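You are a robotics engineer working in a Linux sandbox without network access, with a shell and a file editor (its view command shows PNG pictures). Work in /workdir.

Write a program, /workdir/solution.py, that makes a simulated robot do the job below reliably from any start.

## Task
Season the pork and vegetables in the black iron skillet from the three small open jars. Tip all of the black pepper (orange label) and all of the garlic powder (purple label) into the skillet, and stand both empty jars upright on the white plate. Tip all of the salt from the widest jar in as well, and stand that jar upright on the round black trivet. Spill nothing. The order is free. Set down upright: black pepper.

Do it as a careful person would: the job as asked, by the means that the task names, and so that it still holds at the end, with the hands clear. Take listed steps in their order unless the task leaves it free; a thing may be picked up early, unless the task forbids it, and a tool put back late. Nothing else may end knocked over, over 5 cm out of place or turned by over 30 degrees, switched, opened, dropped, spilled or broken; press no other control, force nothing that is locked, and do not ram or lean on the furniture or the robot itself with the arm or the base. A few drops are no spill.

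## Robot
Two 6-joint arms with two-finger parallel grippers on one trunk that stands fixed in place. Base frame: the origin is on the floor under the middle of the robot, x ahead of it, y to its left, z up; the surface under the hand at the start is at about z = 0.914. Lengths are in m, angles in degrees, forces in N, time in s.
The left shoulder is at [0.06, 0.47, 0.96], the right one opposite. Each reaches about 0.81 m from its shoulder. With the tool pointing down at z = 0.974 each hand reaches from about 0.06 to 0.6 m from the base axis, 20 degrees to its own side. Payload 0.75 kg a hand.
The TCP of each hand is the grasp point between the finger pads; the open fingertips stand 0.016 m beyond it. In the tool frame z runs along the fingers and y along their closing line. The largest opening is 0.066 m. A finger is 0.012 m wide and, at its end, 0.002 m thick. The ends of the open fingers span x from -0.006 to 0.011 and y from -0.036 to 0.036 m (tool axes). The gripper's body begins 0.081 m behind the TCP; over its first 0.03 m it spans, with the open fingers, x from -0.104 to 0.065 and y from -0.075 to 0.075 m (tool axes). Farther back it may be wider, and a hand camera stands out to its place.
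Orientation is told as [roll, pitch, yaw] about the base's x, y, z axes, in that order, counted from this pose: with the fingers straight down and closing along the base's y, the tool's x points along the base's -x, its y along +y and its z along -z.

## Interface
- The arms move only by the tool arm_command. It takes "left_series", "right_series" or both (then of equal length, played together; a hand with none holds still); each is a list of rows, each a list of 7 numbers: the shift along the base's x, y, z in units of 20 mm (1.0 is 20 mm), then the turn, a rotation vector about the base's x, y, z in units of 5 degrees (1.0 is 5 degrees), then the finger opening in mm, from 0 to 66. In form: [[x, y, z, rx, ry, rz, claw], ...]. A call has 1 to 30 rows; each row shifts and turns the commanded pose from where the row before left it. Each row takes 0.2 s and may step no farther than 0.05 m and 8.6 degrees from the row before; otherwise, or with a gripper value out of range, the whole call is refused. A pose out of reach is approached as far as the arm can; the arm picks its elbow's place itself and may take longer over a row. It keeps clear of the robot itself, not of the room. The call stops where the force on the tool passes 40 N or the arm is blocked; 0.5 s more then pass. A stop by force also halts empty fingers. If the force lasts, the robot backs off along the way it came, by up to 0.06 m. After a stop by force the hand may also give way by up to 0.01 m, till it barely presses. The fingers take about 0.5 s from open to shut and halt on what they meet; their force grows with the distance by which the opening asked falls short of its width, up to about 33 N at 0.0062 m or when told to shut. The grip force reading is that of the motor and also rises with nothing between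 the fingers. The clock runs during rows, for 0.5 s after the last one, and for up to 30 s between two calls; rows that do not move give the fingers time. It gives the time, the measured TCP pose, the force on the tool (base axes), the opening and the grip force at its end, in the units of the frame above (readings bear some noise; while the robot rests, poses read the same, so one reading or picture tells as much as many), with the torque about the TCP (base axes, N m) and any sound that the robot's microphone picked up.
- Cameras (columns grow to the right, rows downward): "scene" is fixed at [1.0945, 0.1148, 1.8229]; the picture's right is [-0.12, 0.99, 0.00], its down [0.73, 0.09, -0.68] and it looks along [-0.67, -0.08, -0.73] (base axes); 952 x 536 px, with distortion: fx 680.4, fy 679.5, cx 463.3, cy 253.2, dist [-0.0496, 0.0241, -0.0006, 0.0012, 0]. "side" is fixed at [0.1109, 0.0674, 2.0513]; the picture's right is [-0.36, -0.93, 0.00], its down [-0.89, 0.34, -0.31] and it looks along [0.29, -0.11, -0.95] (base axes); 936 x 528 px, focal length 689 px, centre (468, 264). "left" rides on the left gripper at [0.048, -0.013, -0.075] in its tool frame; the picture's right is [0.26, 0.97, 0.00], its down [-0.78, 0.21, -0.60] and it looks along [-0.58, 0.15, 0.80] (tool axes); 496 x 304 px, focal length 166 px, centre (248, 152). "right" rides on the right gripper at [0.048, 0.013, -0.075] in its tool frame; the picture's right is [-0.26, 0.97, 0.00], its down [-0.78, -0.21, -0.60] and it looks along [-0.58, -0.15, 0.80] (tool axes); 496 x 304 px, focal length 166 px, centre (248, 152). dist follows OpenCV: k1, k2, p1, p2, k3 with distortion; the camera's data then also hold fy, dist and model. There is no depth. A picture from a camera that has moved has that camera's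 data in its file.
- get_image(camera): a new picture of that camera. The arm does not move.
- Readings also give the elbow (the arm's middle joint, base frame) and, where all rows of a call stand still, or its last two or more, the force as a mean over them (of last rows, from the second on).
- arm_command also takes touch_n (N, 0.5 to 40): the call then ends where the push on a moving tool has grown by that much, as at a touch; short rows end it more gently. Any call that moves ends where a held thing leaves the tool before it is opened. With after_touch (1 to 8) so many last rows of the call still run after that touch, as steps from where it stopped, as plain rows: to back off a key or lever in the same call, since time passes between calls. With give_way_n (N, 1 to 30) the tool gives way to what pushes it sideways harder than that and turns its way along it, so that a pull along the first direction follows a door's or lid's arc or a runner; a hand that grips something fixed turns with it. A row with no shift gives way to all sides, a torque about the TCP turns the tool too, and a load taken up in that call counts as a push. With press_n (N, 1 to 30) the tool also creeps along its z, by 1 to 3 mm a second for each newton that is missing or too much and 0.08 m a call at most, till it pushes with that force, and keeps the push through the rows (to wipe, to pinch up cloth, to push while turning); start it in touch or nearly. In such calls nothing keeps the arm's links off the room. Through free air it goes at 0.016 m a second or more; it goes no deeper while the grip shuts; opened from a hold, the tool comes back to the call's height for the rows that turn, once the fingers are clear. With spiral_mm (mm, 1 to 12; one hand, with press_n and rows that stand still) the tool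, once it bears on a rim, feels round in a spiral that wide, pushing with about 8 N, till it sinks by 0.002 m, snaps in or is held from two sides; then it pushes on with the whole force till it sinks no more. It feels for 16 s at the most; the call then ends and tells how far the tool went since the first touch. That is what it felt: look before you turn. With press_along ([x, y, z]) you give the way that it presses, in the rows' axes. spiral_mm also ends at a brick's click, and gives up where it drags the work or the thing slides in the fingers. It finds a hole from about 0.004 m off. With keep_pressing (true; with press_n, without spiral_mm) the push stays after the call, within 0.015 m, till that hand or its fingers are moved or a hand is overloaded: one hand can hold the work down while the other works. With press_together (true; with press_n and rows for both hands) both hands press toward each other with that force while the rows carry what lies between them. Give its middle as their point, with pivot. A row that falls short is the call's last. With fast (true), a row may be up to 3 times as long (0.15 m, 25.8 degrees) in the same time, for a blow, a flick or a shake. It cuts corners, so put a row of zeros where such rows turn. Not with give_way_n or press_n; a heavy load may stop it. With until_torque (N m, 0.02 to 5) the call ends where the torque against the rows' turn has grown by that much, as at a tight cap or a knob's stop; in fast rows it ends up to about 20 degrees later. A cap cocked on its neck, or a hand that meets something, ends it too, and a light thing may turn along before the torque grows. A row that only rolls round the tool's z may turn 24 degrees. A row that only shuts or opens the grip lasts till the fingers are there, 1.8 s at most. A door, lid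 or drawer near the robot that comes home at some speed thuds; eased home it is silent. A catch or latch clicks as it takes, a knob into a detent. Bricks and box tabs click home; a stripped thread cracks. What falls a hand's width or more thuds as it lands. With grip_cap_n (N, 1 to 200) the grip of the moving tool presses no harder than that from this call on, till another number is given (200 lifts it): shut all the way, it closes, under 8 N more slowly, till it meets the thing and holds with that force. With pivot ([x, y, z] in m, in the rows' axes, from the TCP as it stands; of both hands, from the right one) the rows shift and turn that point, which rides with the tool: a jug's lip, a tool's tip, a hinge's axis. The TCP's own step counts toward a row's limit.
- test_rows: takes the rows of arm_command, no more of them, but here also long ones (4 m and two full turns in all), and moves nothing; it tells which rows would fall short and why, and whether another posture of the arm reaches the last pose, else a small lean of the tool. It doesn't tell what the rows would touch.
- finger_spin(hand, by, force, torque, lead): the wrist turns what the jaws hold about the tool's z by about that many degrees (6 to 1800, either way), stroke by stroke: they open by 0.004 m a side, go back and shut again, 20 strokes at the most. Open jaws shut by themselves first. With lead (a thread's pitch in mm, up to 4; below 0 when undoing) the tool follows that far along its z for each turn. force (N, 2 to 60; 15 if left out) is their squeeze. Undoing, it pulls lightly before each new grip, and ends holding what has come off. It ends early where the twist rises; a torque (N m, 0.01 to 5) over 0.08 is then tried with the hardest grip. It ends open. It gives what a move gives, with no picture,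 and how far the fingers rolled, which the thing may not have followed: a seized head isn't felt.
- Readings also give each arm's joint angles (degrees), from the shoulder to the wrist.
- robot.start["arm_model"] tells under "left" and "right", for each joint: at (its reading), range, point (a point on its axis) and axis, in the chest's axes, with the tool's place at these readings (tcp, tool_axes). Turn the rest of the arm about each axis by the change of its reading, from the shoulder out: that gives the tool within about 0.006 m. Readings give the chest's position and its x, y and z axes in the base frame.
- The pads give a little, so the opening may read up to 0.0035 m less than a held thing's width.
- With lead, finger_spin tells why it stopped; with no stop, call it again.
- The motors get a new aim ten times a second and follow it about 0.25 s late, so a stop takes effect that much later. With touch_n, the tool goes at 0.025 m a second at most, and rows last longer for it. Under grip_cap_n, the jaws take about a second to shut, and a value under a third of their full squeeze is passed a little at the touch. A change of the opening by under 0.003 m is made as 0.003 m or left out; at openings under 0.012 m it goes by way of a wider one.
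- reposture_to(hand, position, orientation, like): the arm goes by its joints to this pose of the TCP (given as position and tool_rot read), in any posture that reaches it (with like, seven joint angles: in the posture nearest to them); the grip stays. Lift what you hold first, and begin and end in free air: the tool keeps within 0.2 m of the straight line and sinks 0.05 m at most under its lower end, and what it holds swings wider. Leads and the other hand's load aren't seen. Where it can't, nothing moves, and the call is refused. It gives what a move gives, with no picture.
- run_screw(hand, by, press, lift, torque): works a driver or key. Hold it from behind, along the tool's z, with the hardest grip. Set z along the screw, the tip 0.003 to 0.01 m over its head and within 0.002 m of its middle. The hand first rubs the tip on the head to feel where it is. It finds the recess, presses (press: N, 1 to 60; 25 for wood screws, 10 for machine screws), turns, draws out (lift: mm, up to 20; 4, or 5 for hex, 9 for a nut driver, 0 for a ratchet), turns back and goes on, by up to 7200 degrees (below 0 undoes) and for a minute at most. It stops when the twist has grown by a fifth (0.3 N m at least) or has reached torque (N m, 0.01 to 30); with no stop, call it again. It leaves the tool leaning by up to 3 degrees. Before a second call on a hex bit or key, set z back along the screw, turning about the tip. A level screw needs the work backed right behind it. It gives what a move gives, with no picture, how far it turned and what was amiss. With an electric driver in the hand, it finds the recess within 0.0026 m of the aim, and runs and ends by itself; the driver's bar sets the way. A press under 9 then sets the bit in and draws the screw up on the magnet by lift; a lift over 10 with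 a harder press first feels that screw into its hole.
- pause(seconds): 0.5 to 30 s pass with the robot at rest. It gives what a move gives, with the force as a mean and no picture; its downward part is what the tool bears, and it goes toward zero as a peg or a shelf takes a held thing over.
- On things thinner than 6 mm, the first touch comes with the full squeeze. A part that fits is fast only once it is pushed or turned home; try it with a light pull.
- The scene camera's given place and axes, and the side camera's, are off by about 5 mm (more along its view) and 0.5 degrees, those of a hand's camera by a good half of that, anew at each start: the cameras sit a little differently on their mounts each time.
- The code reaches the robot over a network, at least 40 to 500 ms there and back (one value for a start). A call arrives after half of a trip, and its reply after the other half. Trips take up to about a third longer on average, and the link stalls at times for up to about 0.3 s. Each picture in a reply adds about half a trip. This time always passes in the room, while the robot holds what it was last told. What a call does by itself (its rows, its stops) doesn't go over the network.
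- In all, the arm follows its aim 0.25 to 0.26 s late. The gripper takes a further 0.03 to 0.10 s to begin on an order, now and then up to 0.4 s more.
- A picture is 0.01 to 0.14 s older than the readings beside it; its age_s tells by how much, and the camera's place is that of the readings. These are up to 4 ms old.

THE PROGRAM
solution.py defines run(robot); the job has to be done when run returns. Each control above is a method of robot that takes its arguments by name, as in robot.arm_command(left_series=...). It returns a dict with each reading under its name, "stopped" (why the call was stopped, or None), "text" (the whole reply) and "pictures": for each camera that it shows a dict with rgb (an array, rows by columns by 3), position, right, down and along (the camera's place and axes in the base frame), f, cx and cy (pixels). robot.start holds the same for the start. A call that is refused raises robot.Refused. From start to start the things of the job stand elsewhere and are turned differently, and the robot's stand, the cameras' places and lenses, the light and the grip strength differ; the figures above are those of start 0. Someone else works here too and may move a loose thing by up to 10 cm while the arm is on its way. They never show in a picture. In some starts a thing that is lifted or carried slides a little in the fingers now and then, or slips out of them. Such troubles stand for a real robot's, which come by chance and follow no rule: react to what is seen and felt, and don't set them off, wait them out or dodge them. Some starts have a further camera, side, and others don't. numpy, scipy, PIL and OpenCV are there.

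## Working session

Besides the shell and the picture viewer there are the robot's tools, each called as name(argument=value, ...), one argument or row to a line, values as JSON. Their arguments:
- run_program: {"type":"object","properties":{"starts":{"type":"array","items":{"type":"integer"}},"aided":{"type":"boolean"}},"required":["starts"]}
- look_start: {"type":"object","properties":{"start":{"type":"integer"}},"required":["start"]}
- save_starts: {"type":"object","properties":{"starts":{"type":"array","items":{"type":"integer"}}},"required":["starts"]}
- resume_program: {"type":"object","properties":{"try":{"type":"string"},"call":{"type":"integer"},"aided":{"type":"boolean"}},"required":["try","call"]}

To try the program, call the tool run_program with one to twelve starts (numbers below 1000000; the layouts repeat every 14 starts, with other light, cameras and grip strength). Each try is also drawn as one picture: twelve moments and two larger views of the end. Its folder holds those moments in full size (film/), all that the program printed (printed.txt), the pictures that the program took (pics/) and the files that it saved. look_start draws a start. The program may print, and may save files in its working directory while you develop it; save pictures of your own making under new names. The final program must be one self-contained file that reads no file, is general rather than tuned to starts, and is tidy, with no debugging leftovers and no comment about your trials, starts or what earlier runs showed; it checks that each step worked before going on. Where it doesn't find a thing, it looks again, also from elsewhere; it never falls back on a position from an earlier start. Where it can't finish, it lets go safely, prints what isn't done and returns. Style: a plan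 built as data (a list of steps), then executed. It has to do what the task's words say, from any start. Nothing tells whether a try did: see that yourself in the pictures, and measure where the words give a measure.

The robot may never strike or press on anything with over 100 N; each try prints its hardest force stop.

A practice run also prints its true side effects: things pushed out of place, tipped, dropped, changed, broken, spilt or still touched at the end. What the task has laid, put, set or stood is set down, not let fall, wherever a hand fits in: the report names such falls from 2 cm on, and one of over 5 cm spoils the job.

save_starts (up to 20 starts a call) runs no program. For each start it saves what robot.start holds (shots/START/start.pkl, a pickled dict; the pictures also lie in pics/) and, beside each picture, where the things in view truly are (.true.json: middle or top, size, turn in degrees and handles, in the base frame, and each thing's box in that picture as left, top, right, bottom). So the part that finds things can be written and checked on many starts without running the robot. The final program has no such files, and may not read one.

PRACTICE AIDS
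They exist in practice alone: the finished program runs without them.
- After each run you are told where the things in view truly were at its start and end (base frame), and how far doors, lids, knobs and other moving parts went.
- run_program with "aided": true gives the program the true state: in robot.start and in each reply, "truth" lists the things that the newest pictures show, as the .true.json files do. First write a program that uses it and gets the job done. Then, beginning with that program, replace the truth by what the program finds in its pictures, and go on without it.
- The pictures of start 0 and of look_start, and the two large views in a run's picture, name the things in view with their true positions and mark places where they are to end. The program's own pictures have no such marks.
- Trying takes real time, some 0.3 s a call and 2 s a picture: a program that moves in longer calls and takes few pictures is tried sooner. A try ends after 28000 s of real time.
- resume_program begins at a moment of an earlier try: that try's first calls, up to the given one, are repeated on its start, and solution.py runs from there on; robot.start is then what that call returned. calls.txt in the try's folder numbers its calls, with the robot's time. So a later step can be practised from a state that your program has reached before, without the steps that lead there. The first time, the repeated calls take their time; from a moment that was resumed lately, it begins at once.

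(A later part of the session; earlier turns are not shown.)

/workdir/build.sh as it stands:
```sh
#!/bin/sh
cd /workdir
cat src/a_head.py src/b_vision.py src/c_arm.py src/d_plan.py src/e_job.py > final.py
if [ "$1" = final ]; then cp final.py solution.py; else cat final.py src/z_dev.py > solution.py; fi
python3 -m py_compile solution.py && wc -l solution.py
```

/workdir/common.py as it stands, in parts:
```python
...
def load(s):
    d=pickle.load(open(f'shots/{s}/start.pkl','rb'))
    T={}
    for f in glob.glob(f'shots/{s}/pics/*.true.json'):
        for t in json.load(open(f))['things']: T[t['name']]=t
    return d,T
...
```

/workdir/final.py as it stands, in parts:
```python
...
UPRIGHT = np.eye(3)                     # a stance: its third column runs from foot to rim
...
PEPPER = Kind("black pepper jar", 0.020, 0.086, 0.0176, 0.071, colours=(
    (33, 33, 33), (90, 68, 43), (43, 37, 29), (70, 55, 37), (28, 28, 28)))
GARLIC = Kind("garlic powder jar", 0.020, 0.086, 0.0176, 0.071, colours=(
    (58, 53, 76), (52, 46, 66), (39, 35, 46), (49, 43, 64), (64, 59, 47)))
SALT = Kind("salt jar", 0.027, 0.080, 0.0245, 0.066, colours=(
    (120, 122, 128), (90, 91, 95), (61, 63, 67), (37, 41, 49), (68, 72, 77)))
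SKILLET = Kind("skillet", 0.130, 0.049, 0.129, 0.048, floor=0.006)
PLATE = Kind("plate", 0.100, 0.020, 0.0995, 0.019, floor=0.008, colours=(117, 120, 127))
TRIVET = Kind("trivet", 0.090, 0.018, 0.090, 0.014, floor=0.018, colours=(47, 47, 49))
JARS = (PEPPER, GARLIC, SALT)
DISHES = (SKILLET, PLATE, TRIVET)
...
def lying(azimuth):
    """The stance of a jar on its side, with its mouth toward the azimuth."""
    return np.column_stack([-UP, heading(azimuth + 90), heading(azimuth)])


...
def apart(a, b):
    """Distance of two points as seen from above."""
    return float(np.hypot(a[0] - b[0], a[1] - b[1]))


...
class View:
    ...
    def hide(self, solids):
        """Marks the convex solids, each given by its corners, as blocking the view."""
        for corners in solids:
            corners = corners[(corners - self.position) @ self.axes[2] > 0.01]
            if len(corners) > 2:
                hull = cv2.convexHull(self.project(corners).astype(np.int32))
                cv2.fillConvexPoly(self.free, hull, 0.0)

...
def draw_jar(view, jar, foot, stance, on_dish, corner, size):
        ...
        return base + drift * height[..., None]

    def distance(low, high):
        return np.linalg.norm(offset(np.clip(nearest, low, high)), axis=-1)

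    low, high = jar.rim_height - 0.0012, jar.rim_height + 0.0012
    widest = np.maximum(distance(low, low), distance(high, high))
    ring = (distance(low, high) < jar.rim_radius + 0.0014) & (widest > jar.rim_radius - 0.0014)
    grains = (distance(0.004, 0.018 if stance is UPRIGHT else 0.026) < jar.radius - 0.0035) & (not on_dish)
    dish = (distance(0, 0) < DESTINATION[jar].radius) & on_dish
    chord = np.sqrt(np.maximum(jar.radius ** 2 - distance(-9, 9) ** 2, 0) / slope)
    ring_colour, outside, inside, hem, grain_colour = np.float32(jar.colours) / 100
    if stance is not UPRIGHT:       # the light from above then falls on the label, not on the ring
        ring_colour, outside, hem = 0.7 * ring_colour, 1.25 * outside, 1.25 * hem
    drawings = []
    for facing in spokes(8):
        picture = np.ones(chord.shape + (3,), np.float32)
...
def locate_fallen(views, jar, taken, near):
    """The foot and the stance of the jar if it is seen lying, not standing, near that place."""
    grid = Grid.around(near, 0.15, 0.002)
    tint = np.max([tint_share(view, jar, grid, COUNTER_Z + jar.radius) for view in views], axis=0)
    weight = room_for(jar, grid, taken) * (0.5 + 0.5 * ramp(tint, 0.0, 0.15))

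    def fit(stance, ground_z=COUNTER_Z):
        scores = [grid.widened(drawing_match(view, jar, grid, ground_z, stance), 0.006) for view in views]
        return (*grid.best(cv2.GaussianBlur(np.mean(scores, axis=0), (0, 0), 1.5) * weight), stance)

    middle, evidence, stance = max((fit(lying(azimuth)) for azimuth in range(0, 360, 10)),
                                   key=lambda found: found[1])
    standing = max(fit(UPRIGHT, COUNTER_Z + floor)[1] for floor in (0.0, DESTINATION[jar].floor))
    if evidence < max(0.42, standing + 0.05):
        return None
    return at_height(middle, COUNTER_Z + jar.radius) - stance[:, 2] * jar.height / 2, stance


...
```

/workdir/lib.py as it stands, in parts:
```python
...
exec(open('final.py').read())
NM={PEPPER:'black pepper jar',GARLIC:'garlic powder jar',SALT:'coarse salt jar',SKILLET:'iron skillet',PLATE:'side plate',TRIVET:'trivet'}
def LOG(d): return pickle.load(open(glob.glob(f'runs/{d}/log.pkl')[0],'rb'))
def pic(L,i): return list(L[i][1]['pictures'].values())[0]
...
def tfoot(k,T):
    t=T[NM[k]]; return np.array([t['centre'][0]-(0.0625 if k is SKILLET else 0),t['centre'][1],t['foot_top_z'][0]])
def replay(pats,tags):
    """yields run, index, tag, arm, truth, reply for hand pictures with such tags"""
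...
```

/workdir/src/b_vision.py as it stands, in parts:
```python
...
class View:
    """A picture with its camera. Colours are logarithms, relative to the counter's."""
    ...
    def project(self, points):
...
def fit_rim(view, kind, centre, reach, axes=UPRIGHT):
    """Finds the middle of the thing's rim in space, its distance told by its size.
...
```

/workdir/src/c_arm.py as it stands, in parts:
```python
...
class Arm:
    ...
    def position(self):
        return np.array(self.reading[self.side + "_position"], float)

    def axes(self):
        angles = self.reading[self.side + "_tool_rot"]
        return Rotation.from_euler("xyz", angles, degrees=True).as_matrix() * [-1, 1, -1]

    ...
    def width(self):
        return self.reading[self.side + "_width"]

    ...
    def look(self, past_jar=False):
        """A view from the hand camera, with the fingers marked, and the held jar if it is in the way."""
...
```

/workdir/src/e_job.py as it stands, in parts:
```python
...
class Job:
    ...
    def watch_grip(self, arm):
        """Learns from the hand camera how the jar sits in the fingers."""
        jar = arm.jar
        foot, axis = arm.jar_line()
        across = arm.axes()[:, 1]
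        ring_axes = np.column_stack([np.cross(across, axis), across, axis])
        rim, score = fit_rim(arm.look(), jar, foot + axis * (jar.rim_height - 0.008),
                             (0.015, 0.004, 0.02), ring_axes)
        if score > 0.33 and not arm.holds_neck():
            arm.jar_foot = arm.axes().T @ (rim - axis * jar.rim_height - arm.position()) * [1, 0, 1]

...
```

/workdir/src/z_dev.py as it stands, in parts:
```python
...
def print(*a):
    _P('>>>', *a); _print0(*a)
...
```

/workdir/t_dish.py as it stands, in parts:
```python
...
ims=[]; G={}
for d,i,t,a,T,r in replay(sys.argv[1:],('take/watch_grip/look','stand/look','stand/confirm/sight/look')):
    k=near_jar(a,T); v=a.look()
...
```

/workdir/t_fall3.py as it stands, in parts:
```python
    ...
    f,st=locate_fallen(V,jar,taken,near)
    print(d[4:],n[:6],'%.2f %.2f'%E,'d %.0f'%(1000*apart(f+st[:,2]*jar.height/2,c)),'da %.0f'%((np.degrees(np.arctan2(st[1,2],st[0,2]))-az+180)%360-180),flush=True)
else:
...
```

```bash
cd /workdir; cat > t_wg.py <<'E'
from lib import *
for run,i,t,a,T,r in replay(['009','010','013','015'],None or ['take/watch_grip/look','stand/watch_grip/look','_take/take/watch_grip/look','retrieve/watch_grip/look']):
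    if 'line' not in r: continue
    nm,foot,axis=r['line']; jar=[j for j in JARS if j.name==nm][0]
    ax=a.axes().T@axis; f0=a.position()+a.axes()@(-(jar.rim_height-0.03)*ax)
    across=a.axes()[:,1]; ring_axes=np.column_stack([np.cross(across,axis),across,axis])
    v=a.look()
    rim,s=fit_rim(v,jar,f0+axis*(jar.rim_height-0.008),(0.015,0.004,0.02),ring_axes)
    rim2,s2=fit_rim(v,jar,f0+axis*(jar.rim_height-0.008),(0.015,0.015,0.028),ring_axes)
    loc=lambda p:(ring_axes.T@(p-axis*jar.rim_height-a.position())*1000).round(1)
    print(run,i,t[:5],nm[:5],'%.2f %.2f'%(s,s2),loc(rim),loc(rim2),'true',round((a.position()[2]-tfoot(jar,T)[2])*1000), 'w',a.width())
E
python3 t_wg.py | awk '{print}' | cut -c1-150
```

```text
009_12 23 take/ garli 0.79 0.79 [  3.4  -2.1 -37. ] [  3.4  -1.8 -37. ] true 36 w 0.0378
009_12 41 stand garli 0.70 0.70 [  6.4  -1.  -44. ] [  6.4  -0.9 -44. ] true 45 w 0.0376
009_12 78 take/ black 0.74 0.74 [  8.1  -1.4 -38. ] [  8.1  -1.5 -38. ] true 39 w 0.0357
009_12 96 stand black 0.37 0.37 [  0.7   2.1 -59.8] [  0.7   2.1 -59.8] true 40 w 0.0357
009_12 138 take/ salt  0.58 0.55 [ -0.2  -2.8 -39.3] [ -0.4  -2.  -39.3] true 26 w 0.049
009_12 156 stand salt  0.98 0.98 [  5.8  -0.5 -34.3] [  5.8  -0.5 -34.3] true 28 w 0.0483
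009_13 20 take/ garli 0.76 0.76 [  4.   -1.3 -42. ] [  4.1  -1.3 -42. ] true 46 w 0.0363
009_13 38 stand garli 0.75 0.75 [  3.9  -1.8 -43.3] [  3.9  -1.8 -43.3] true 45 w 0.0363
009_13 49 stand garli 0.75 0.75 [  4.2  -1.8 -43.3] [  4.5  -2.1 -43.3] true 46 w 0.0363
009_13 82 take/ black 0.72 0.72 [  6.5  -1.6 -39.3] [  6.4  -1.7 -39.3] true 43 w 0.0359
009_13 101 stand black 0.27 0.27 [ 10.6  -1.8 -48. ] [ 10.6  -2.6 -47.2] true 45 w 0.0351
009_13 135 take/ salt  0.57 0.54 [  9.2  -0.4 -33.8] [  0.5  -3.6 -46.3] true 39 w 0.0507
009_13 153 stand salt  0.99 0.99 [  5.   -0.9 -37.8] [  5.   -0.9 -37.8] true 38 w 0.0507
009_14 19 take/ garli 0.79 0.80 [  6.8   0.4 -41.8] [  6.8   0.3 -41.8] true 41 w 0.0356
009_14 37 stand garli 0.84 0.84 [  7.7   0.5 -41. ] [  7.7   0.5 -41. ] true 41 w 0.0357
009_14 72 take/ black 0.75 0.75 [  6.5   0.2 -35.3] [  6.5   0.2 -35.3] true 34 w 0.0357
009_14 91 stand black 0.56 0.56 [  7.1  -0.3 -37. ] [  7.1  -0.2 -37. ] true 36 w 0.0357
009_14 133 take/ salt  0.66 0.66 [  2.7  -0.1 -36. ] [  2.7  -0.1 -36. ] true 40 w 0.0513
009_14 151 stand salt  0.98 0.98 [  2.6  -0.1 -36. ] [  2.6   0.  -36. ] true 40 w 0.0512
009_16 21 take/ garli 0.80 0.80 [ -1.   -4.1 -37. ] [ -1.   -4.1 -37. ] true 44 w 0.0376
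009_16 39 stand garli 0.81 0.81 [ -0.1  -3.4 -37.8] [ -0.1  -3.5 -37.8] true 46 w 0.038
009_16 76 take/ black 0.73 0.73 [ -0.1  -4.  -31.3] [ -0.1  -4.  -31.3] true 37 w 0.0376
009_16 95 stand black 0.70 0.69 [ -0.1  -5.1 -34.5] [ -0.1  -5.2 -34.5] true 40 w 0.0376
009_16 134 take/ salt  0.75 0.75 [  2.4  -0.2 -28.8] [  2.4  -0.2 -28.8] true 16 w 0.0508
009_16 152 stand salt  0.95 0.95 [  2.2  -0.4 -29.5] [  2.2  -0.5 -29.5] true 19 w 0.0508
010_1005 28 take/ black 0.75 0.75 [  3.2  -1.2 -42.7] [  3.3  -1.1 -42.7] true 47 w 0.0367
010_1005 50 stand black 0.65 0.65 [  3.5  -2.  -41.8] [  3.5  -2.  -41.8] true 46 w 0.0367
010_1005 84 take/ garli 0.79 0.79 [  4.6  -1.1 -39.3] [  4.6  -1.2 -39.3] true 42 w 0.0363
010_1005 107 stand garli 0.84 0.84 [  4.6  -1.4 -38.7] [  4.6  -1.4 -38.7] true 42 w 0.0363
010_1005 144 take/ salt  0.54 0.55 [  1.7  -3.3 -44. ] [  1.5  -3.4 -44.5] true 36 w 0.0503
010_1005 165 stand salt  0.91 0.91 [  5.   -1.7 -39.2] [  5.   -1.6 -39.2] true 37 w 0.0503
010_142 132 take/ black 0.64 0.64 [  4.5  -1.1 -36. ] [  4.7  -1.3 -35.3] true 34 w 0.0356
010_142 154 stand black 0.84 0.84 [  3.8  -0.8 -34.5] [  3.8  -0.8 -34.5] true 33 w 0.0359
010_142 194 take/ salt  0.72 0.73 [  2.2   0.5 -32. ] [  2.2   0.5 -32. ] true 25 w 0.0504
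010_142 215 stand salt  0.93 0.93 [  4.    1.4 -35.2] [  4.    1.4 -35.2] true 31 w 0.0499
010_2019 20 take/ black 0.59 0.60 [  4.8   3.4 -32. ] [  6.    3.2 -30. ] true 25 w 0.0367
010_2019 41 stand black 0.74 0.74 [  5.9   0.6 -36.3] [  5.9   0.6 -36.3] true 31 w 0.0367
010_2019 75 take/ garli 0.85 0.85 [  4.4   2.5 -35.3] [  4.5   2.5 -35.5] true 30 w 0.0371
010_2019 96 stand garli 0.80 0.80 [  5.2   1.7 -38.7] [  5.2   1.8 -38.7] true 34 w 0.0367
010_2019 129 take/ salt  0.39 0.39 [  1.9  -2.2 -39.2] [  1.9  -2.3 -39.2] true 35 w 0.0508
010_2019 152 stand salt  0.92 0.92 [  4.7   0.3 -36. ] [  4.7   0.3 -36. ] true 38 w 0.0508
010_250003 21 take/ garli 0.82 0.82 [  1.7   3.2 -37.8] [  1.7   3.2 -37.8] true 33 w 0.0362
010_250003 42 stand garli 0.79 0.79 [  1.9   2.9 -38.7] [  1.9   2.8 -38.5] true 35 w 0.0362
010_250003 78 take/ black 0.73 0.73 [  1.9   2.1 -36. ] [  1.9   2.1 -36. ] true 34 w 0.0362
010_250003 100 stand black 0.78 0.78 [  0.9   2.1 -38.7] [  0.8   2.  -39.2] true 35 w 0.0362
010_250003 139 take/ salt  0.49 0.54 [  7.5  -2.6 -32. ] [  1.4  -6.8 -42.5] true 40 w 0.0509
010_250003 161 stand salt  0.95 0.96 [  5.   -4.2 -37.5] [  5.   -4.3 -37.7] true 41 w 0.0509
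010_27 20 take/ garli 0.78 0.78 [  4.3   0.  -38. ] [  4.3  -0.  -38. ] true 38 w 0.0352
010_27 43 stand garli 0.69 0.69 [  4.2   0.1 -39.3] [  4.2   0.1 -39.3] true 38 w 0.0352
010_27 77 take/ black 0.75 0.75 [  1.   -1.  -37.7] [  1.   -1.1 -37.7] true 37 w 0.0358
010_27 99 stand black 0.78 0.78 [  0.7  -1.7 -38.5] [  0.7  -1.7 -38.5] true 38 w 0.0358
010_27 134 take/ salt  0.54 0.54 [  0.5  -3.1 -45.5] [  0.3  -3.1 -45.8] true 39 w 0.0514
010_27 155 stand salt  0.95 0.95 [  5.4   0.2 -37.5] [  5.4   0.3 -37.5] true 40 w 0.0512
010_30002 21 take/ garli 0.85 0.85 [  1.9  -0.7 -39.3] [  1.9  -0.8 -39.3] true 42 w 0.0377
010_30002 43 stand garli 0.85 0.85 [  1.6  -0.2 -42. ] [  1.6  -0.2 -42. ] true 44 w 0.0377
010_30002 73 take/ black 0.83 0.83 [  4.6  -1.9 -40.2] [  4.7  -1.8 -40.2] true 43 w 0.0377
010_30002 94 stand black 0.82 0.82 [  6.6  -1.8 -46. ] [  6.6  -1.9 -46. ] true 49 w 0.0377
010_30002 128 take/ salt  0.46 0.46 [  1.1  -0.3 -44. ] [  1.1  -0.2 -44. ] true 42 w 0.0507
010_30002 150 stand salt  0.95 0.95 [  6.3   3.4 -37. ] [  6.3   3.2 -37. ] true 43 w 0.0507
010_41207 22 take/ garli 0.82 0.82 [  6.1   3.2 -39.3] [  6.2   3.2 -39.3] true 38 w 0.0367
010_41207 43 stand garli 0.81 0.81 [  6.1   3.3 -41. ] [  6.1   3.3 -41. ] true 40 w 0.0367
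010_41207 76 take/ black 0.76 0.78 [  8.8   2.8 -33. ] [  8.1   2.8 -34. ] true 33 w 0.0356
010_41207 98 stand black 0.77 0.77 [  8.5   1.8 -36.3] [  8.5   1.8 -36.3] true 35 w 0.0356
010_41207 138 take/ salt  0.53 0.55 [ -4.1  -1.6 -47.2] [  2.8   0.6 -36.8] true 46 w 0.0518
010_41207 159 stand salt  0.70 0.70 [  0.3  -1.1 -43. ] [  0.3  -1.2 -43.2] true 49 w 0.0515
010_480011 24 take/ garli 0.79 0.79 [ -1.   -0.2 -34.5] [ -1.   -0.2 -34.5] true 41 w 0.0387
010_480011 45 stand garli 0.78 0.78 [ -1.3   0.2 -36. ] [ -1.5   0.3 -36.2] true 42 w 0.0387
010_480011 78 take/ black 0.79 0.79 [  3.1  -0.5 -33. ] [  3.1  -0.6 -33. ] true 40 w 0.0378
010_480011 100 stand black 0.78 0.78 [  3.3   0.2 -34.7] [  3.3   0.2 -34.7] true 40 w 0.0378
010_480011 158 take/ salt  0.70 0.69 [  2.7  -1.1 -32.8] [  2.7  -1.1 -32.8] true 31 w 0.0508
010_480011 179 stand salt  0.59 0.59 [  4.3  -1.5 -33.5] [  4.3  -1.5 -33.5] true 32 w 0.0505
010_612345 19 take/ garli 0.84 0.84 [  7.    3.6 -44.3] [  7.    3.6 -44.3] true 44 w 0.0357
010_612345 43 stand garli 0.79 0.79 [  6.    3.7 -43.3] [  6.1   3.6 -42.8] true 41 w 0.0357
010_612345 80 take/ black 0.73 0.73 [  4.7   2.6 -42. ] [  4.7   2.7 -42. ] true 42 w 0.0364
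010_612345 102 stand black 0.76 0.76 [  3.9   3.4 -43.3] [  3.9   3.4 -43.3] true 43 w 0.0364
010_612345 139 take/ salt  0.55 0.55 [  0.7  -2.  -36.6] [  0.7  -1.9 -36.6] true 41 w 0.0514
010_612345 160 stand salt  0.89 0.89 [  0.7  -1.8 -36.8] [  0.5  -1.7 -36.8] true 42 w 0.0514
010_830018 20 take/ garli 0.86 0.86 [  1.4  -1.8 -37. ] [  1.4  -1.8 -37. ] true 40 w 0.0365
010_830018 41 stand garli 0.85 0.85 [  1.7  -2.  -38.7] [  1.9  -2.  -38.7] true 42 w 0.0365
010_830018 73 take/ black 0.74 0.74 [  2.7  -2.6 -36.2] [  2.7  -2.6 -36.2] true 39 w 0.0362
010_830018 94 stand black 0.73 0.73 [  2.6  -2.7 -38. ] [  2.6  -2.7 -38. ] true 40 w 0.036
010_830018 129 take/ salt  0.64 0.64 [  3.    1.7 -36.7] [  3.    1.7 -36.7] true 47 w 0.0515
010_830018 151 stand salt  0.92 0.92 [  2.5   2.4 -38.3] [  2.5   2.5 -38.3] true 46 w 0.0515
013_1 20 take/ garli 0.71 0.71 [  3.    0.9 -38.7] [  3.    0.8 -38.7] true 44 w 0.0371
013_1 41 stand garli 0.72 0.72 [  2.4   0.9 -40. ] [  2.4   0.8 -40. ] true 43 w 0.0374
013_1 74 take/ black 0.81 0.80 [  1.7   0.6 -33.2] [  1.5   0.5 -33.7] true 38 w 0.0378
013_1 95 stand black 0.81 0.81 [  1.2   1.  -35.2] [  1.2   0.9 -35.2] true 38 w 0.0378
013_1 131 take/ salt  0.59 0.59 [  6.2  -1.  -28. ] [  6.2  -1.  -28. ] true 33 w 0.0504
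013_1 152 stand salt  0.59 0.55 [  9.3  -0.5 -27. ] [  7.6  -1.2 -29.7] true 32 w 0.0504
013_142 21 take/ garli 0.70 0.70 [  5.2  -1.2 -35.3] [  5.2  -1.1 -35.3] true 35 w 0.0361
013_142 42 stand garli 0.65 0.65 [  5.   -1.1 -40. ] [  5.  -1. -40.] true 39 w 0.0361
013_142 78 take/ black 0.63 0.63 [  4.4  -0.7 -37.7] [  4.4  -0.6 -37.7] true 36 w 0.0359
013_142 101 stand black 0.84 0.84 [  4.1  -1.  -35.3] [  4.1  -1.  -35.3] true 34 w 0.0359
013_142 140 take/ salt  0.74 0.74 [  1.5   0.  -31. ] [  1.5   0.1 -31. ] true 23 w 0.0504
013_142 161 stand salt  0.89 0.89 [  1.3  -0.3 -32.8] [  1.3  -0.3 -32.8] true 28 w 0.0504
013_480011 24 take/ garli 0.81 0.81 [ -0.5  -0.1 -28.2] [ -0.4  -0.2 -28. ] true 35 w 0.0387
013_480011 45 stand garli 0.78 0.78 [ -0.6   0.5 -33. ] [ -0.6   0.5 -33. ] true 39 w 0.0378
013_480011 79 take/ black 0.79 0.79 [  3.7   0.1 -34. ] [  3.5   0.1 -34. ] true 41 w 0.0378
013_480011 101 stand black 0.77 0.77 [  3.    0.2 -36. ] [  3.    0.1 -36. ] true 42 w 0.0378
013_480011 141 take/ salt  0.69 0.69 [  1.8  -0.7 -32. ] [  1.8  -0.7 -32. ] true 30 w 0.0512
013_480011 162 stand salt  0.55 0.55 [  2.9  -0.7 -33.5] [  2.5  -1.  -34.3] true 32 w 0.0508
015_12 196 retri black 0.77 0.77 [ -3.9  -0.6 -42.5] [ -3.9  -0.6 -42.5] true 41 w 0.0378
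015_12 217 stand black 0.76 0.76 [  0.   -0.6 -52. ] [  0.   -0.6 -52. ] true 54 w 0.0378
015_12 252 _take salt  0.73 0.73 [  1.9  -0.2 -31. ] [  1.7  -0.3 -31.3] true 24 w 0.0496
015_12 273 stand salt  0.86 0.86 [  3.1  -0.7 -33.7] [  3.2  -1.1 -33.7] true 27 w 0.0488
015_13 84 retri black 0.64 0.65 [-12.7  -2.3 -47.3] [ -7.   -2.4 -41. ] true 48 w 0.0382
015_13 105 stand black 0.86 0.86 [ -9.6  -1.7 -46.7] [ -9.6  -1.7 -46.7] true 51 w 0.0378
015_13 139 _take salt  0.38 0.45 [ 10.    0.3 -54.5] [  3.3  -2.6 -73. ] true 63 w 0.0472
015_2 34 _take garli 0.53 0.53 [ -0.3  -5.2 -37. ] [ -0.4  -5.2 -37. ] true 41 w 0.0385
015_2 55 stand garli 0.77 0.77 [ -0.4  -7.  -37. ] [ -0.4  -7.  -37. ] true 42 w 0.0385
015_2 114 retri black 0.70 0.70 [ -2.8  -5.5 -40.2] [ -2.8  -5.8 -40.2] true 51 w 0.038
015_2 136 stand black 0.80 0.80 [ -4.9  -5.8 -42.5] [ -5.   -5.7 -42.7] true 50 w 0.038
015_2 172 _take salt  0.70 0.70 [  2.7  -1.1 -32.7] [  3.2  -0.4 -32. ] true 21 w 0.0509
015_2 193 stand salt  0.88 0.88 [  2.5  -0.9 -32.7] [  2.4  -1.1 -33. ] true 26 w 0.0509
015_5 105 _take garli 0.75 0.75 [  2.  -2. -37.] [  2.  -2. -37.] true 35 w 0.0381
015_5 126 stand garli 0.76 0.76 [  2.5  -2.  -39.3] [  2.5  -2.  -39.3] true 37 w 0.0381
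015_5 163 _take salt  0.47 0.47 [  9.4   0.8 -34.5] [  9.4   0.9 -34.5] true 40 w 0.0501
015_5 185 stand salt  0.90 0.90 [  7.3   1.1 -40. ] [  7.3   1.  -40. ] true 41 w 0.0501
```

```bash
cd /workdir; sed -i 's/(0.015, 0.004, 0.02), ring_axes/(0.015, 0.006, 0.02), ring_axes/' src/e_job.py; ./build.sh; grep -h ">>> laid" runs/012*/out.txt | cut -c1-70; for s in 2 5 12 13; do echo == $s; grep -n -E ">>>" runs/015_start$s/out.txt | cut -c1-170 | head -24; done; cat t_fall3.py
```

```text
1294 solution.py
>>> laid black pepper jar hazard 1.31 slew 25 {'name': 'black pepper j
>>> laid black pepper jar hazard 0.93 slew -29 {'name': 'black pepper 
>>> laid garlic powder jar hazard 1.49 slew -41 {'name': 'garlic powde
>>> laid garlic powder jar hazard 1.33 slew -24 {'name': 'garlic powde
>>> laid salt jar hazard 0.81 slew 48 {'name': 'coarse salt jar', 'cen
>>> laid black pepper jar hazard 1.31 slew -40 {'name': 'black pepper 
>>> laid black pepper jar hazard 1.26 slew 7 {'name': 'black pepper ja
>>> laid garlic powder jar hazard 1.40 slew 5 {'name': 'garlic powder 
>>> laid garlic powder jar hazard 1.27 slew 0 {'name': 'garlic powder 
>>> laid salt jar hazard 0.63 slew 8 {'name': 'coarse salt jar', 'cent
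>>> laid black pepper jar hazard 0.81 slew -23 {'name': 'black pepper 
>>> laid black pepper jar hazard 1.13 slew -28 {'name': 'black pepper 
>>> laid garlic powder jar hazard 1.30 slew 0 {'name': 'garlic powder 
>>> laid garlic powder jar hazard 1.34 slew 48 {'name': 'garlic powder
>>> laid salt jar hazard 0.63 slew 6 {'name': 'coarse salt jar', 'cent
>>> laid black pepper jar hazard 1.26 slew 45 {'name': 'black pepper j
>>> laid black pepper jar hazard 0.52 slew -29 {'name': 'black pepper 
>>> laid garlic powder jar hazard 1.70 slew -34 {'name': 'garlic powde
>>> laid garlic powder jar hazard 1.61 slew -25 {'name': 'garlic powde
>>> laid salt jar hazard 0.64 slew 49 {'name': 'coarse salt jar', 'cen
== 2
15:>>> take, garlic powder jar: the goal is out of the left arm's reach
21:>>>   fallen garlic powder jar true [0.654, 0.277, 0.957] 0 None
125:>>> take, black pepper jar: test: toppled 90
131:>>>   fallen black pepper jar true [0.583, 0.481, 0.934] 90 (array([0.5835, 0.4759, 0.934 ]), np.float64(150.0))
140:>>> retrieve, black pepper jar: the hand camera does not see the black pepper jar in its place
146:>>>   fallen black pepper jar true [0.583, 0.481, 0.934] 90 (array([0.5848, 0.4748, 0.934 ]), np.float64(150.0))
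337:>>> All three jars are emptied and stand in place.
== 5
23:>>> take, black pepper jar: test: toppled 90
29:>>>   fallen black pepper jar true [0.561, 0.395, 0.934] 90 (array([0.5594, 0.3852, 0.934 ]), np.float64(130.0))
34:>>> retrieve, black pepper jar: the hand camera does not see the black pepper jar in its place
39:>>>   fallen black pepper jar true [0.561, 0.395, 0.934] 90 (array([0.5607, 0.3846, 0.934 ]), np.float64(130.0))
44:>>> retrieve, black pepper jar: the hand camera does not see the black pepper jar in its place
49:>>>   fallen black pepper jar true [0.561, 0.395, 0.934] 90 (array([0.5594, 0.3847, 0.934 ]), np.float64(130.0))
54:>>> retrieve, black pepper jar: the hand camera does not see the black pepper jar in its place
59:>>>   fallen black pepper jar true [0.561, 0.395, 0.934] 90 (array([0.5599, 0.3852, 0.934 ]), np.float64(130.0))
64:>>> retrieve, black pepper jar: the hand camera does not see the black pepper jar in its place
69:>>>   fallen black pepper jar true [0.561, 0.395, 0.934] 90 (array([0.5601, 0.3853, 0.934 ]), np.float64(130.0))
74:>>> retrieve, black pepper jar: the hand camera does not see the black pepper jar in its place
79:>>>   fallen black pepper jar true [0.561, 0.395, 0.934] 90 (array([0.5593, 0.3854, 0.934 ]), np.float64(130.0))
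84:>>> retrieve, black pepper jar: the hand camera does not see the black pepper jar in its place
89:>>>   fallen black pepper jar true [0.561, 0.395, 0.934] 90 (array([0.5606, 0.3864, 0.934 ]), np.float64(130.0))
94:>>> retrieve, black pepper jar: the hand camera does not see the black pepper jar in its place
99:>>>   fallen black pepper jar true [0.561, 0.395, 0.934] 90 (array([0.5599, 0.3845, 0.934 ]), np.float64(130.0))
104:>>> retrieve, black pepper jar: the hand camera does not see the black pepper jar in its place
119:>>> take, garlic powder jar: the goal is out of the left arm's reach
125:>>>   fallen garlic powder jar true [0.612, 0.12, 0.957] 0 None
328:>>> Not done: the black pepper jar is not emptied; the black pepper jar does not stand on the plate
== 12
21:>>> take, garlic powder jar: test: toppled 90
28:>>>   fallen garlic powder jar true [0.536, 0.215, 0.934] 90 (array([0.5344, 0.22  , 0.934 ]), np.float64(170.0))
36:>>> retrieve, garlic powder jar: the hand camera does not see the garlic powder jar in its place
41:>>>   fallen garlic powder jar true [0.536, 0.215, 0.934] 90 (array([0.5334, 0.2183, 0.934 ]), np.float64(180.0))
65:>>> retrieve, garlic powder jar: the fingers missed the garlic powder jar
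75:>>>   fallen garlic powder jar true [0.544, 0.234, 0.934] 90 None
100:>>> take, garlic powder jar: the goal is out of the left arm's reach
104:>>>   fallen garlic powder jar true [0.544, 0.234, 0.934] 90 None
129:>>> take, garlic powder jar: the goal is out of the left arm's reach
132:>>>   fallen garlic powder jar true [0.544, 0.234, 0.934] 90 None
157:>>> take, garlic powder jar: the goal is out of the left arm's reach
160:>>>   fallen garlic powder jar true [0.544, 0.234, 0.934] 90 None
185:>>> take, garlic powder jar: the goal is out of the left arm's reach
189:>>>   fallen garlic powder jar true [0.544, 0.234, 0.934] 90 None
214:>>> take, garlic powder jar: the goal is out of the left arm's reach
217:>>>   fallen garlic powder jar true [0.544, 0.234, 0.934] 90 None
242:>>> take, garlic powder jar: the goal is out of the left arm's reach
260:>>> take, black pepper jar: test: toppled 90
266:>>>   fallen black pepper jar true [0.54, 0.425, 0.934] 90 (array([0.537 , 0.4269, 0.934 ]), np.float64(150.0))
472:>>> Not done: the garlic powder jar is not emptied; the garlic powder jar does not stand on the plate
== 13
19:>>> take, garlic powder jar: test: toppled 90
25:>>>   fallen garlic powder jar true [0.485, 0.282, 0.934] 90 None
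37:>>> take, garlic powder jar: the goal is out of the left arm's reach
42:>>>   fallen garlic powder jar true [0.485, 0.282, 0.934] 90 None
46:>>> take, garlic powder jar: the goal is out of the left arm's reach
49:>>>   fallen garlic powder jar true [0.485, 0.282, 0.934] 90 None
53:>>> take, garlic powder jar: the goal is out of the left arm's reach
56:>>>   fallen garlic powder jar true [0.485, 0.282, 0.934] 90 None
60:>>> take, garlic powder jar: the goal is out of the left arm's reach
63:>>>   fallen garlic powder jar true [0.485, 0.282, 0.934] 90 None
67:>>> take, garlic powder jar: the goal is out of the left arm's reach
70:>>>   fallen garlic powder jar true [0.485, 0.282, 0.934] 90 None
74:>>> take, garlic powder jar: the goal is out of the left arm's reach
77:>>>   fallen garlic powder jar true [0.485, 0.282, 0.934] 90 None
81:>>> take, garlic powder jar: the goal is out of the left arm's reach
84:>>>   fallen garlic powder jar true [0.485, 0.282, 0.934] 90 None
88:>>> take, garlic powder jar: the goal is out of the left arm's reach
105:>>> take, black pepper jar: test: toppled 90
111:>>>   fallen black pepper jar true [0.457, 0.424, 0.934] 90 (array([0.452 , 0.4241, 0.934 ]), np.float64(140.0))
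225:>>> take, salt jar: the salt jar has slid in the fingers
237:>>> put_back, salt jar: the right arm was stopped: stopped in row 2 (right hand): the force on the tool passed its limit at 40 N (the readings are from after the stop
252:>>> put_back, salt jar: the right arm was stopped: stopped in row 3 (right hand): the force on the tool passed its limit at 41 N (the readings are from after the stop
266:>>> put_back, salt jar: the right arm was stopped: stopped in row 3 (right hand): the force on the tool passed its limit at 48 N (the readings are from after the stop
280:>>> put_back, salt jar: the right arm was stopped: stopped in row 3 (right hand): the force on the tool passed its limit at 41 N (the readings are from after the stop
import sys
from lib import *
exec(open('final.py').read().replace("    if evidence < max(0.38, fit(UPRIGHT)[1] + 0.04):","    global E; E=(evidence,fit(UPRIGHT)[1])\n    if 0:"))
K={k.name:k for k in JARS+DISHES}
if sys.argv[1]=='l':
  for d,i,n,c,az,near,P,taken,sol in pickle.load(open('fall.pkl','rb')):
    jar=K[n]
    V=[View(p) for p in P]; [v.hide(sol) for v in V]; taken={K[a]:b for a,b in taken.items()}
    f,st=locate_fallen(V,jar,taken,near)
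    print(d[4:],n[:6],'%.2f %.2f'%E,'d %.0f'%(1000*apart(f+st[:,2]*jar.height/2,c)),'da %.0f'%((np.degrees(np.arctan2(st[1,2],st[0,2]))-az+180)%360-180),flush=True)
else:
  for s in (0,1,8,9,13,100,101,102,5000,5001,77777,123456):
    d,T=load(s); V=[View(d['pictures'][c]) for c in('scene','side')]; o=str(s)
    for k in JARS:
        f,st=locate_fallen(V,k,{o:tfoot(o,T) if 0 else np.array(T[{a.name:b for a,b in NM.items()}[o.name]]['centre'])-([0.0625,0,0] if o is SKILLET else 0) for o in JARS+DISHES},np.array(T[{a.name:b for a,b in NM.items()}[k.name]]['centre'])); o+=' | %.2f %.2f'%E
    print(o,flush=True)
```

```bash
cd /workdir; sed -n 14,26p runs/015_start13/out.txt | cut -c1-160; sed -n 66,76p runs/015_start12/out.txt | cut -c1-160; python3 - <<'E'
from lib import *
import re
ims=[]
for run,line in (('015_start13',25),('015_start12',75)):
    t=open(f'runs/{run}/out.txt').read().split('\n')
    idx=[int(l.split()[0]) for l in t[:line] if 'retrieve/fixed_views pic' in l][-2:]
    L=LOG(run); row=[]
    c=np.array(eval(re.search(r'true (\[.*?\])',t[line-1])[1]))
    for i in idx:
        v=View(pic(L,i)); p=v.project(c).astype(int)
        im=np.asarray(pic(L,i)['rgb'],np.uint8)[max(p[1]-60,0):p[1]+60,max(p[0]-80,0):p[0]+80]
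        row.append(cv2.resize(im,(640,480),interpolation=cv2.INTER_CUBIC))
    ims.append(np.hstack(row)); print(idx)
cv2.imwrite('v/m.png',np.vstack(ims)[...,::-1])
E
```

```text
12 _take/set_claw t31.6 l 3 d [0. 0. 0.] at [0.4844 0.2623 1.0616] F [-12.6, 3.2, -5.0] w 0.0031 
13 _take/move/follow t35.6 l 17 d [ 49.4 -79.  -64.3] at [0.5346 0.1841 1.0004] F [2.1, -1.2, 6.5] w 0.0031 
14 _take/move/follow t38.0 l 9 d [-33.9  67.9   9.7] at [0.5015 0.2494 0.9951] F [16.8, -4.7, 1.4] w 0.0031 
      TRUE garlic powder jar [0.485, 0.282, 0.934] tilt 90
15 _take/move/follow t40.5 l 9 d [ 26.7 -47.4  53.7] at [0.5263 0.2052 1.0582] F [-17.0, 7.9, -7.4] w 0.0031 
>>> take, garlic powder jar: test: toppled 90
16 recover/set_claw t42.1 l 3 d [0. 0. 0.] at [0.5267 0.2043 1.0586] F [-17.8, 6.5, -6.3] w 0.0655 
17 retrieve/park/follow t48.8 l 30 d [-140.2  203.5   85.3] at [0.3931 0.4045 1.1424] F [15.1, -3.0, 8.5] w 0.0655 
18 retrieve/park/follow t53.1 l 18 d [-93.7  64.9  22.1] at [0.2986 0.4713 1.1695] F [10.2, -0.6, 8.3] w 0.0655 
19 retrieve/fixed_views pic scene
20 retrieve/fixed_views pic side
>>>   fallen garlic powder jar true [0.485, 0.282, 0.934] 90 None
21 _take/take/need/update_map/fixed_views pic scene
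46 recover/set_claw t162.8 l 3 d [0. 0. 0.] at [0.5473 0.2266 0.9386] F [-7.4, -5.4, 23.4] w 0.0659 
      TRUE garlic powder jar [0.544, 0.232, 0.934] tilt 90
47 recover/rise/move/follow t167.2 l 17 d [-31.7  -4.9 157.6] at [0.5173 0.2395 1.0421] F [1.9, -1.0, -7.9] w 0.0657 
      TRUE iron skillet [0.588, 0.098, 0.945] tilt 0
      TRUE garlic powder jar [0.544, 0.234, 0.934] tilt 90
48 retrieve/park/rise/move/follow t168.7 l 2 d [-0.6  0.4 27.9] at [0.5183 0.2384 1.0704] F [2.3, -0.7, -7.7] w 0.0657 
49 retrieve/park/follow t174.3 l 23 d [-244.   -13.9  137.3] at [0.2801 0.2219 1.221 ] F [2.9, -0.7, -6.9] w 0.0657 
50 retrieve/fixed_views pic scene
51 retrieve/fixed_views pic side
>>>   fallen garlic powder jar true [0.544, 0.234, 0.934] 90 None
52 _take/take/need/update_map/fixed_views pic scene
[19, 20]
[50, 51]
```

View /workdir/v/m.png

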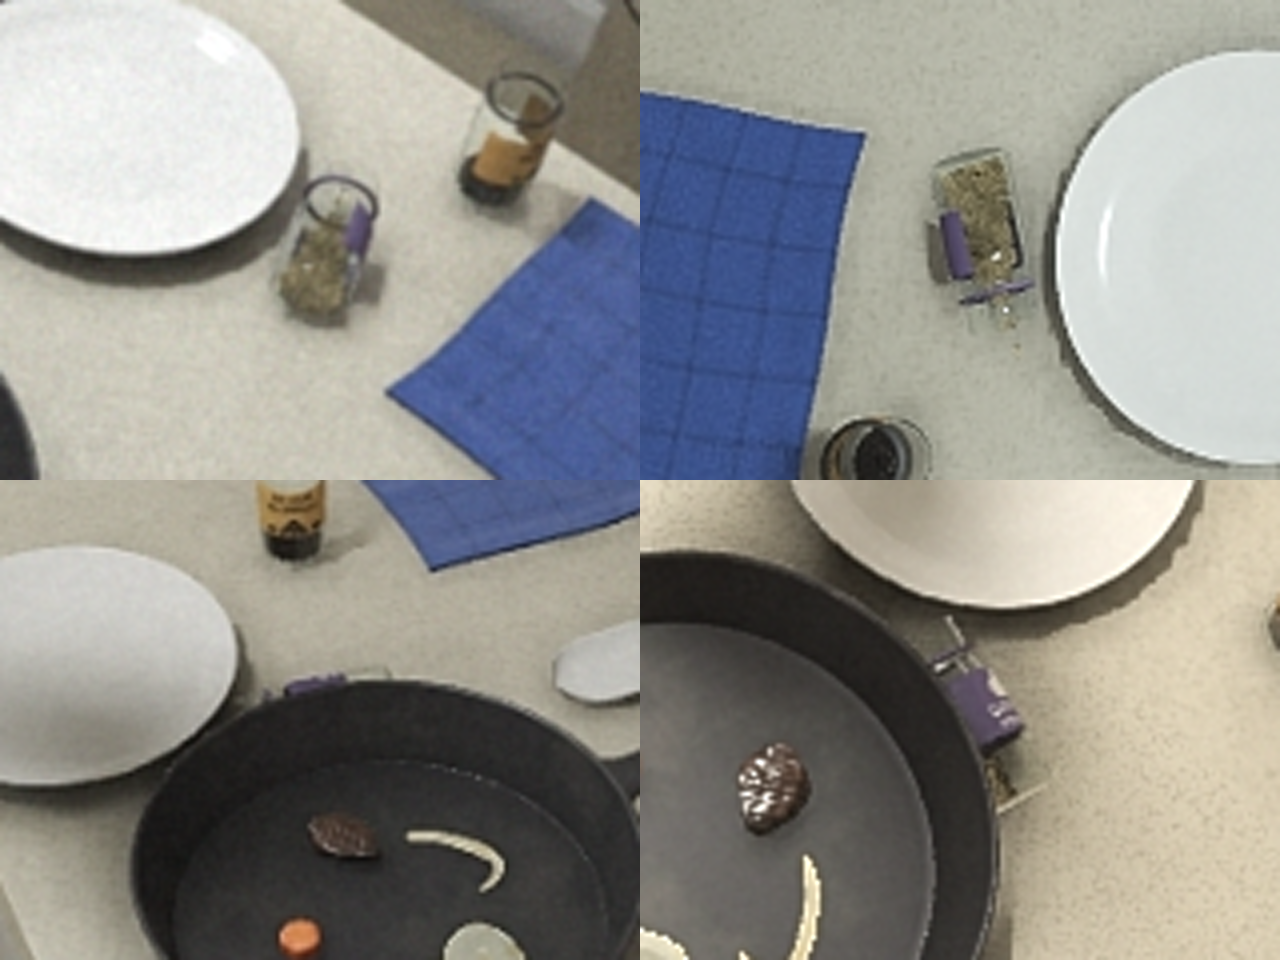

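```bash
cd /workdir; cat > t_fall4.py <<'E'
import sys,re
from lib import *
src=open('final.py').read().replace("    if evidence < max(0.42, standing + 0.05):","    global E; E=(evidence,standing)\n    if 0:")
if len(sys.argv)>1: src=src.replace("0.018 if stance is UPRIGHT else 0.026","0.018 if stance is UPRIGHT else "+sys.argv[1])
exec(src)
K={k.name:k for k in JARS+DISHES}
NM={PEPPER:'black pepper jar',GARLIC:'garlic powder jar',SALT:'coarse salt jar',SKILLET:'iron skillet',PLATE:'side plate',TRIVET:'trivet'}
out=[]
for run,line,jar in (('015_start13',25,GARLIC),('015_start13',111,PEPPER),('015_start12',28,GARLIC),('015_start12',266,PEPPER),('015_start5',29,PEPPER),('015_start2',131,PEPPER)):
    t=open(f'runs/{run}/out.txt').read().split('\n')
    idx=[int(l.split()[0]) for l in t[:line] if 'retrieve/fixed_views pic' in l][-2:]
    L=LOG(run); c=np.array(eval(re.search(r'true (\[.*?\])',t[line-1])[1]))
    T={}
    for _,r in L[:idx[-1]+1]:
        for x in r.get('truth',[]): T[x['name']]=x
    V=[View(pic(L,i)) for i in idx]
    f,st=locate_fallen(V,jar,{k:np.array(T[NM[k]]['centre'])-([0.0625,0,0] if k is SKILLET else 0) for k in NM},c+[0.03,-0.02,0])
    print(run,jar.name[:6],'%.2f %.2f'%E,'d %.0f'%(1000*apart(f+st[:,2]*jar.height/2,c)),round(np.degrees(np.arctan2(st[1,2],st[0,2]))),T[NM[jar]].get('turn'),flush=True)
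for d,i,n,c,az,near,P,taken,sol in pickle.load(open('fall.pkl','rb'))[::2]:
    jar=K[n]
    if jar is SALT: continue
    V=[View(p) for p in P]; [v.hide(sol) for v in V]; taken={K[a]:b for a,b in taken.items()}
    f,st=locate_fallen(V,jar,taken,near)
    print(d[4:],n[:6],'%.2f %.2f'%E,'d %.0f'%(1000*apart(f+st[:,2]*jar.height/2,c)),'da %.0f'%((np.degrees(np.arctan2(st[1,2],st[0,2]))-az+180)%360-180),flush=True)
E
(python3 t_fall4.py > /tmp/a.txt 2>&1 & python3 t_fall4.py 0.042 > /tmp/b.txt 2>&1; wait); paste /tmp/a.txt /tmp/b.txt
```

```text
015_start13 garlic 0.37 0.25 d 2 110 None	015_start13 garlic 0.38 0.25 d 2 110 None
015_start13 black  0.52 0.35 d 4 140 None	015_start13 black  0.53 0.35 d 4 140 None
015_start12 garlic 0.45 0.30 d 3 180 None	015_start12 garlic 0.45 0.30 d 4 180 None
015_start12 black  0.58 0.43 d 3 150 None	015_start12 black  0.58 0.43 d 3 150 None
015_start5 black  0.42 0.33 d 8 -40 None	015_start5 black  0.40 0.33 d 6 140 None
015_start2 black  0.46 0.37 d 6 150 None	015_start2 black  0.47 0.37 d 6 150 None
start142 garlic 0.50 0.34 d 1 da 4	start142 garlic 0.50 0.34 d 1 da 4
start0 black  0.47 0.29 d 7 da -4	start0 black  0.47 0.29 d 7 da -4
start0 garlic 0.47 0.33 d 7 da -2	start0 garlic 0.47 0.33 d 7 da -2
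start11 black  0.54 0.36 d 7 da 0	start11 black  0.53 0.36 d 9 da 0
start11 garlic 0.47 0.30 d 7 da -3	start11 garlic 0.48 0.30 d 7 da -3
start12 black  0.50 0.28 d 6 da -6	start12 black  0.50 0.28 d 6 da -6
start12 garlic 0.46 0.36 d 6 da 0	start12 garlic 0.47 0.36 d 4 da 0
start2 black  0.52 0.34 d 9 da -0	start2 black  0.52 0.34 d 9 da -0
start2 garlic 0.48 0.23 d 7 da 3	start2 garlic 0.47 0.23 d 7 da 3
```

```bash
cd /workdir; cat > t_az.py <<'E'
from lib import *
import re
for run in ('015_start5','015_start2','015_start12','015_start13'):
    t=open(f'runs/{run}/out.txt').read().split('\n')
    cases={}; cur=None
    for l in t:
        m=re.search(r'fallen (\w+).*array\((\[.*?\])\), np.float64\((.*?)\)',l)
        if m: cur=(m[1],np.array(eval(m[2])),float(m[3]))
        elif cur and 'retrieve/close_on/sight/look' in l: cases[int(l.split()[0])]=cur; cur=None
    for r,i,tag,a,T,rep in replay([run],['retrieve/close_on/sight/look']):
        if i not in cases or (run=='015_start5' and i>45): continue
        n,mid,az=cases[i]; jar=PEPPER if n=='black' else GARLIC; v=a.look(); o=[]
        for d in range(-24,25,6):
            st=lying(az+d); rim,s=fit_rim(v,jar,mid+st[:,2]*(jar.rim_height-jar.height/2),(0.02,0.02,0.016),st); o.append('%.2f'%s)
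        print(run,i,n,az,*o)
E
python3 t_az.py
```

```text
015_start5 23 black 130.0 0.17 0.15 0.20 0.23 0.25 0.27 0.26 0.27 0.26
015_start5 30 black 130.0 0.17 0.15 0.19 0.23 0.25 0.26 0.24 0.26 0.24
015_start5 37 black 130.0 0.17 0.17 0.21 0.25 0.26 0.27 0.26 0.27 0.26
015_start5 44 black 130.0 0.17 0.15 0.19 0.23 0.24 0.26 0.25 0.27 0.26
015_start2 92 black 150.0 0.20 0.21 0.21 0.25 0.30 0.34 0.29 0.26 0.27
015_start2 103 black 150.0 0.22 0.22 0.22 0.25 0.29 0.34 0.29 0.29 0.30
015_start12 25 garlic 170.0 0.18 0.23 0.25 0.23 0.28 0.44 0.56 0.51 0.32
015_start12 34 garlic 180.0 0.20 0.22 0.26 0.38 0.51 0.52 0.39 0.23 0.22
015_start12 185 black 150.0 0.23 0.26 0.33 0.32 0.35 0.34 0.29 0.25 0.19
015_start13 76 black 140.0 0.28 0.27 0.25 0.30 0.37 0.41 0.42 0.42 0.38
```

```bash
cd /workdir; python3 - <<'E'
from lib import *
ims=[]
for run,i in (('015_start5',23),('015_start2',92),('015_start12',185),('015_start13',76)):
    im=np.asarray(pic(LOG(run),i)['rgb'],np.uint8)[40:240,130:370]; ims.append(cv2.resize(im,None,fx=3,fy=3,interpolation=cv2.INTER_CUBIC))
cv2.imwrite('v/m.png',np.vstack([np.hstack(ims[:2]),np.hstack(ims[2:])])[...,::-1])
E
```

```text
(no output)
```

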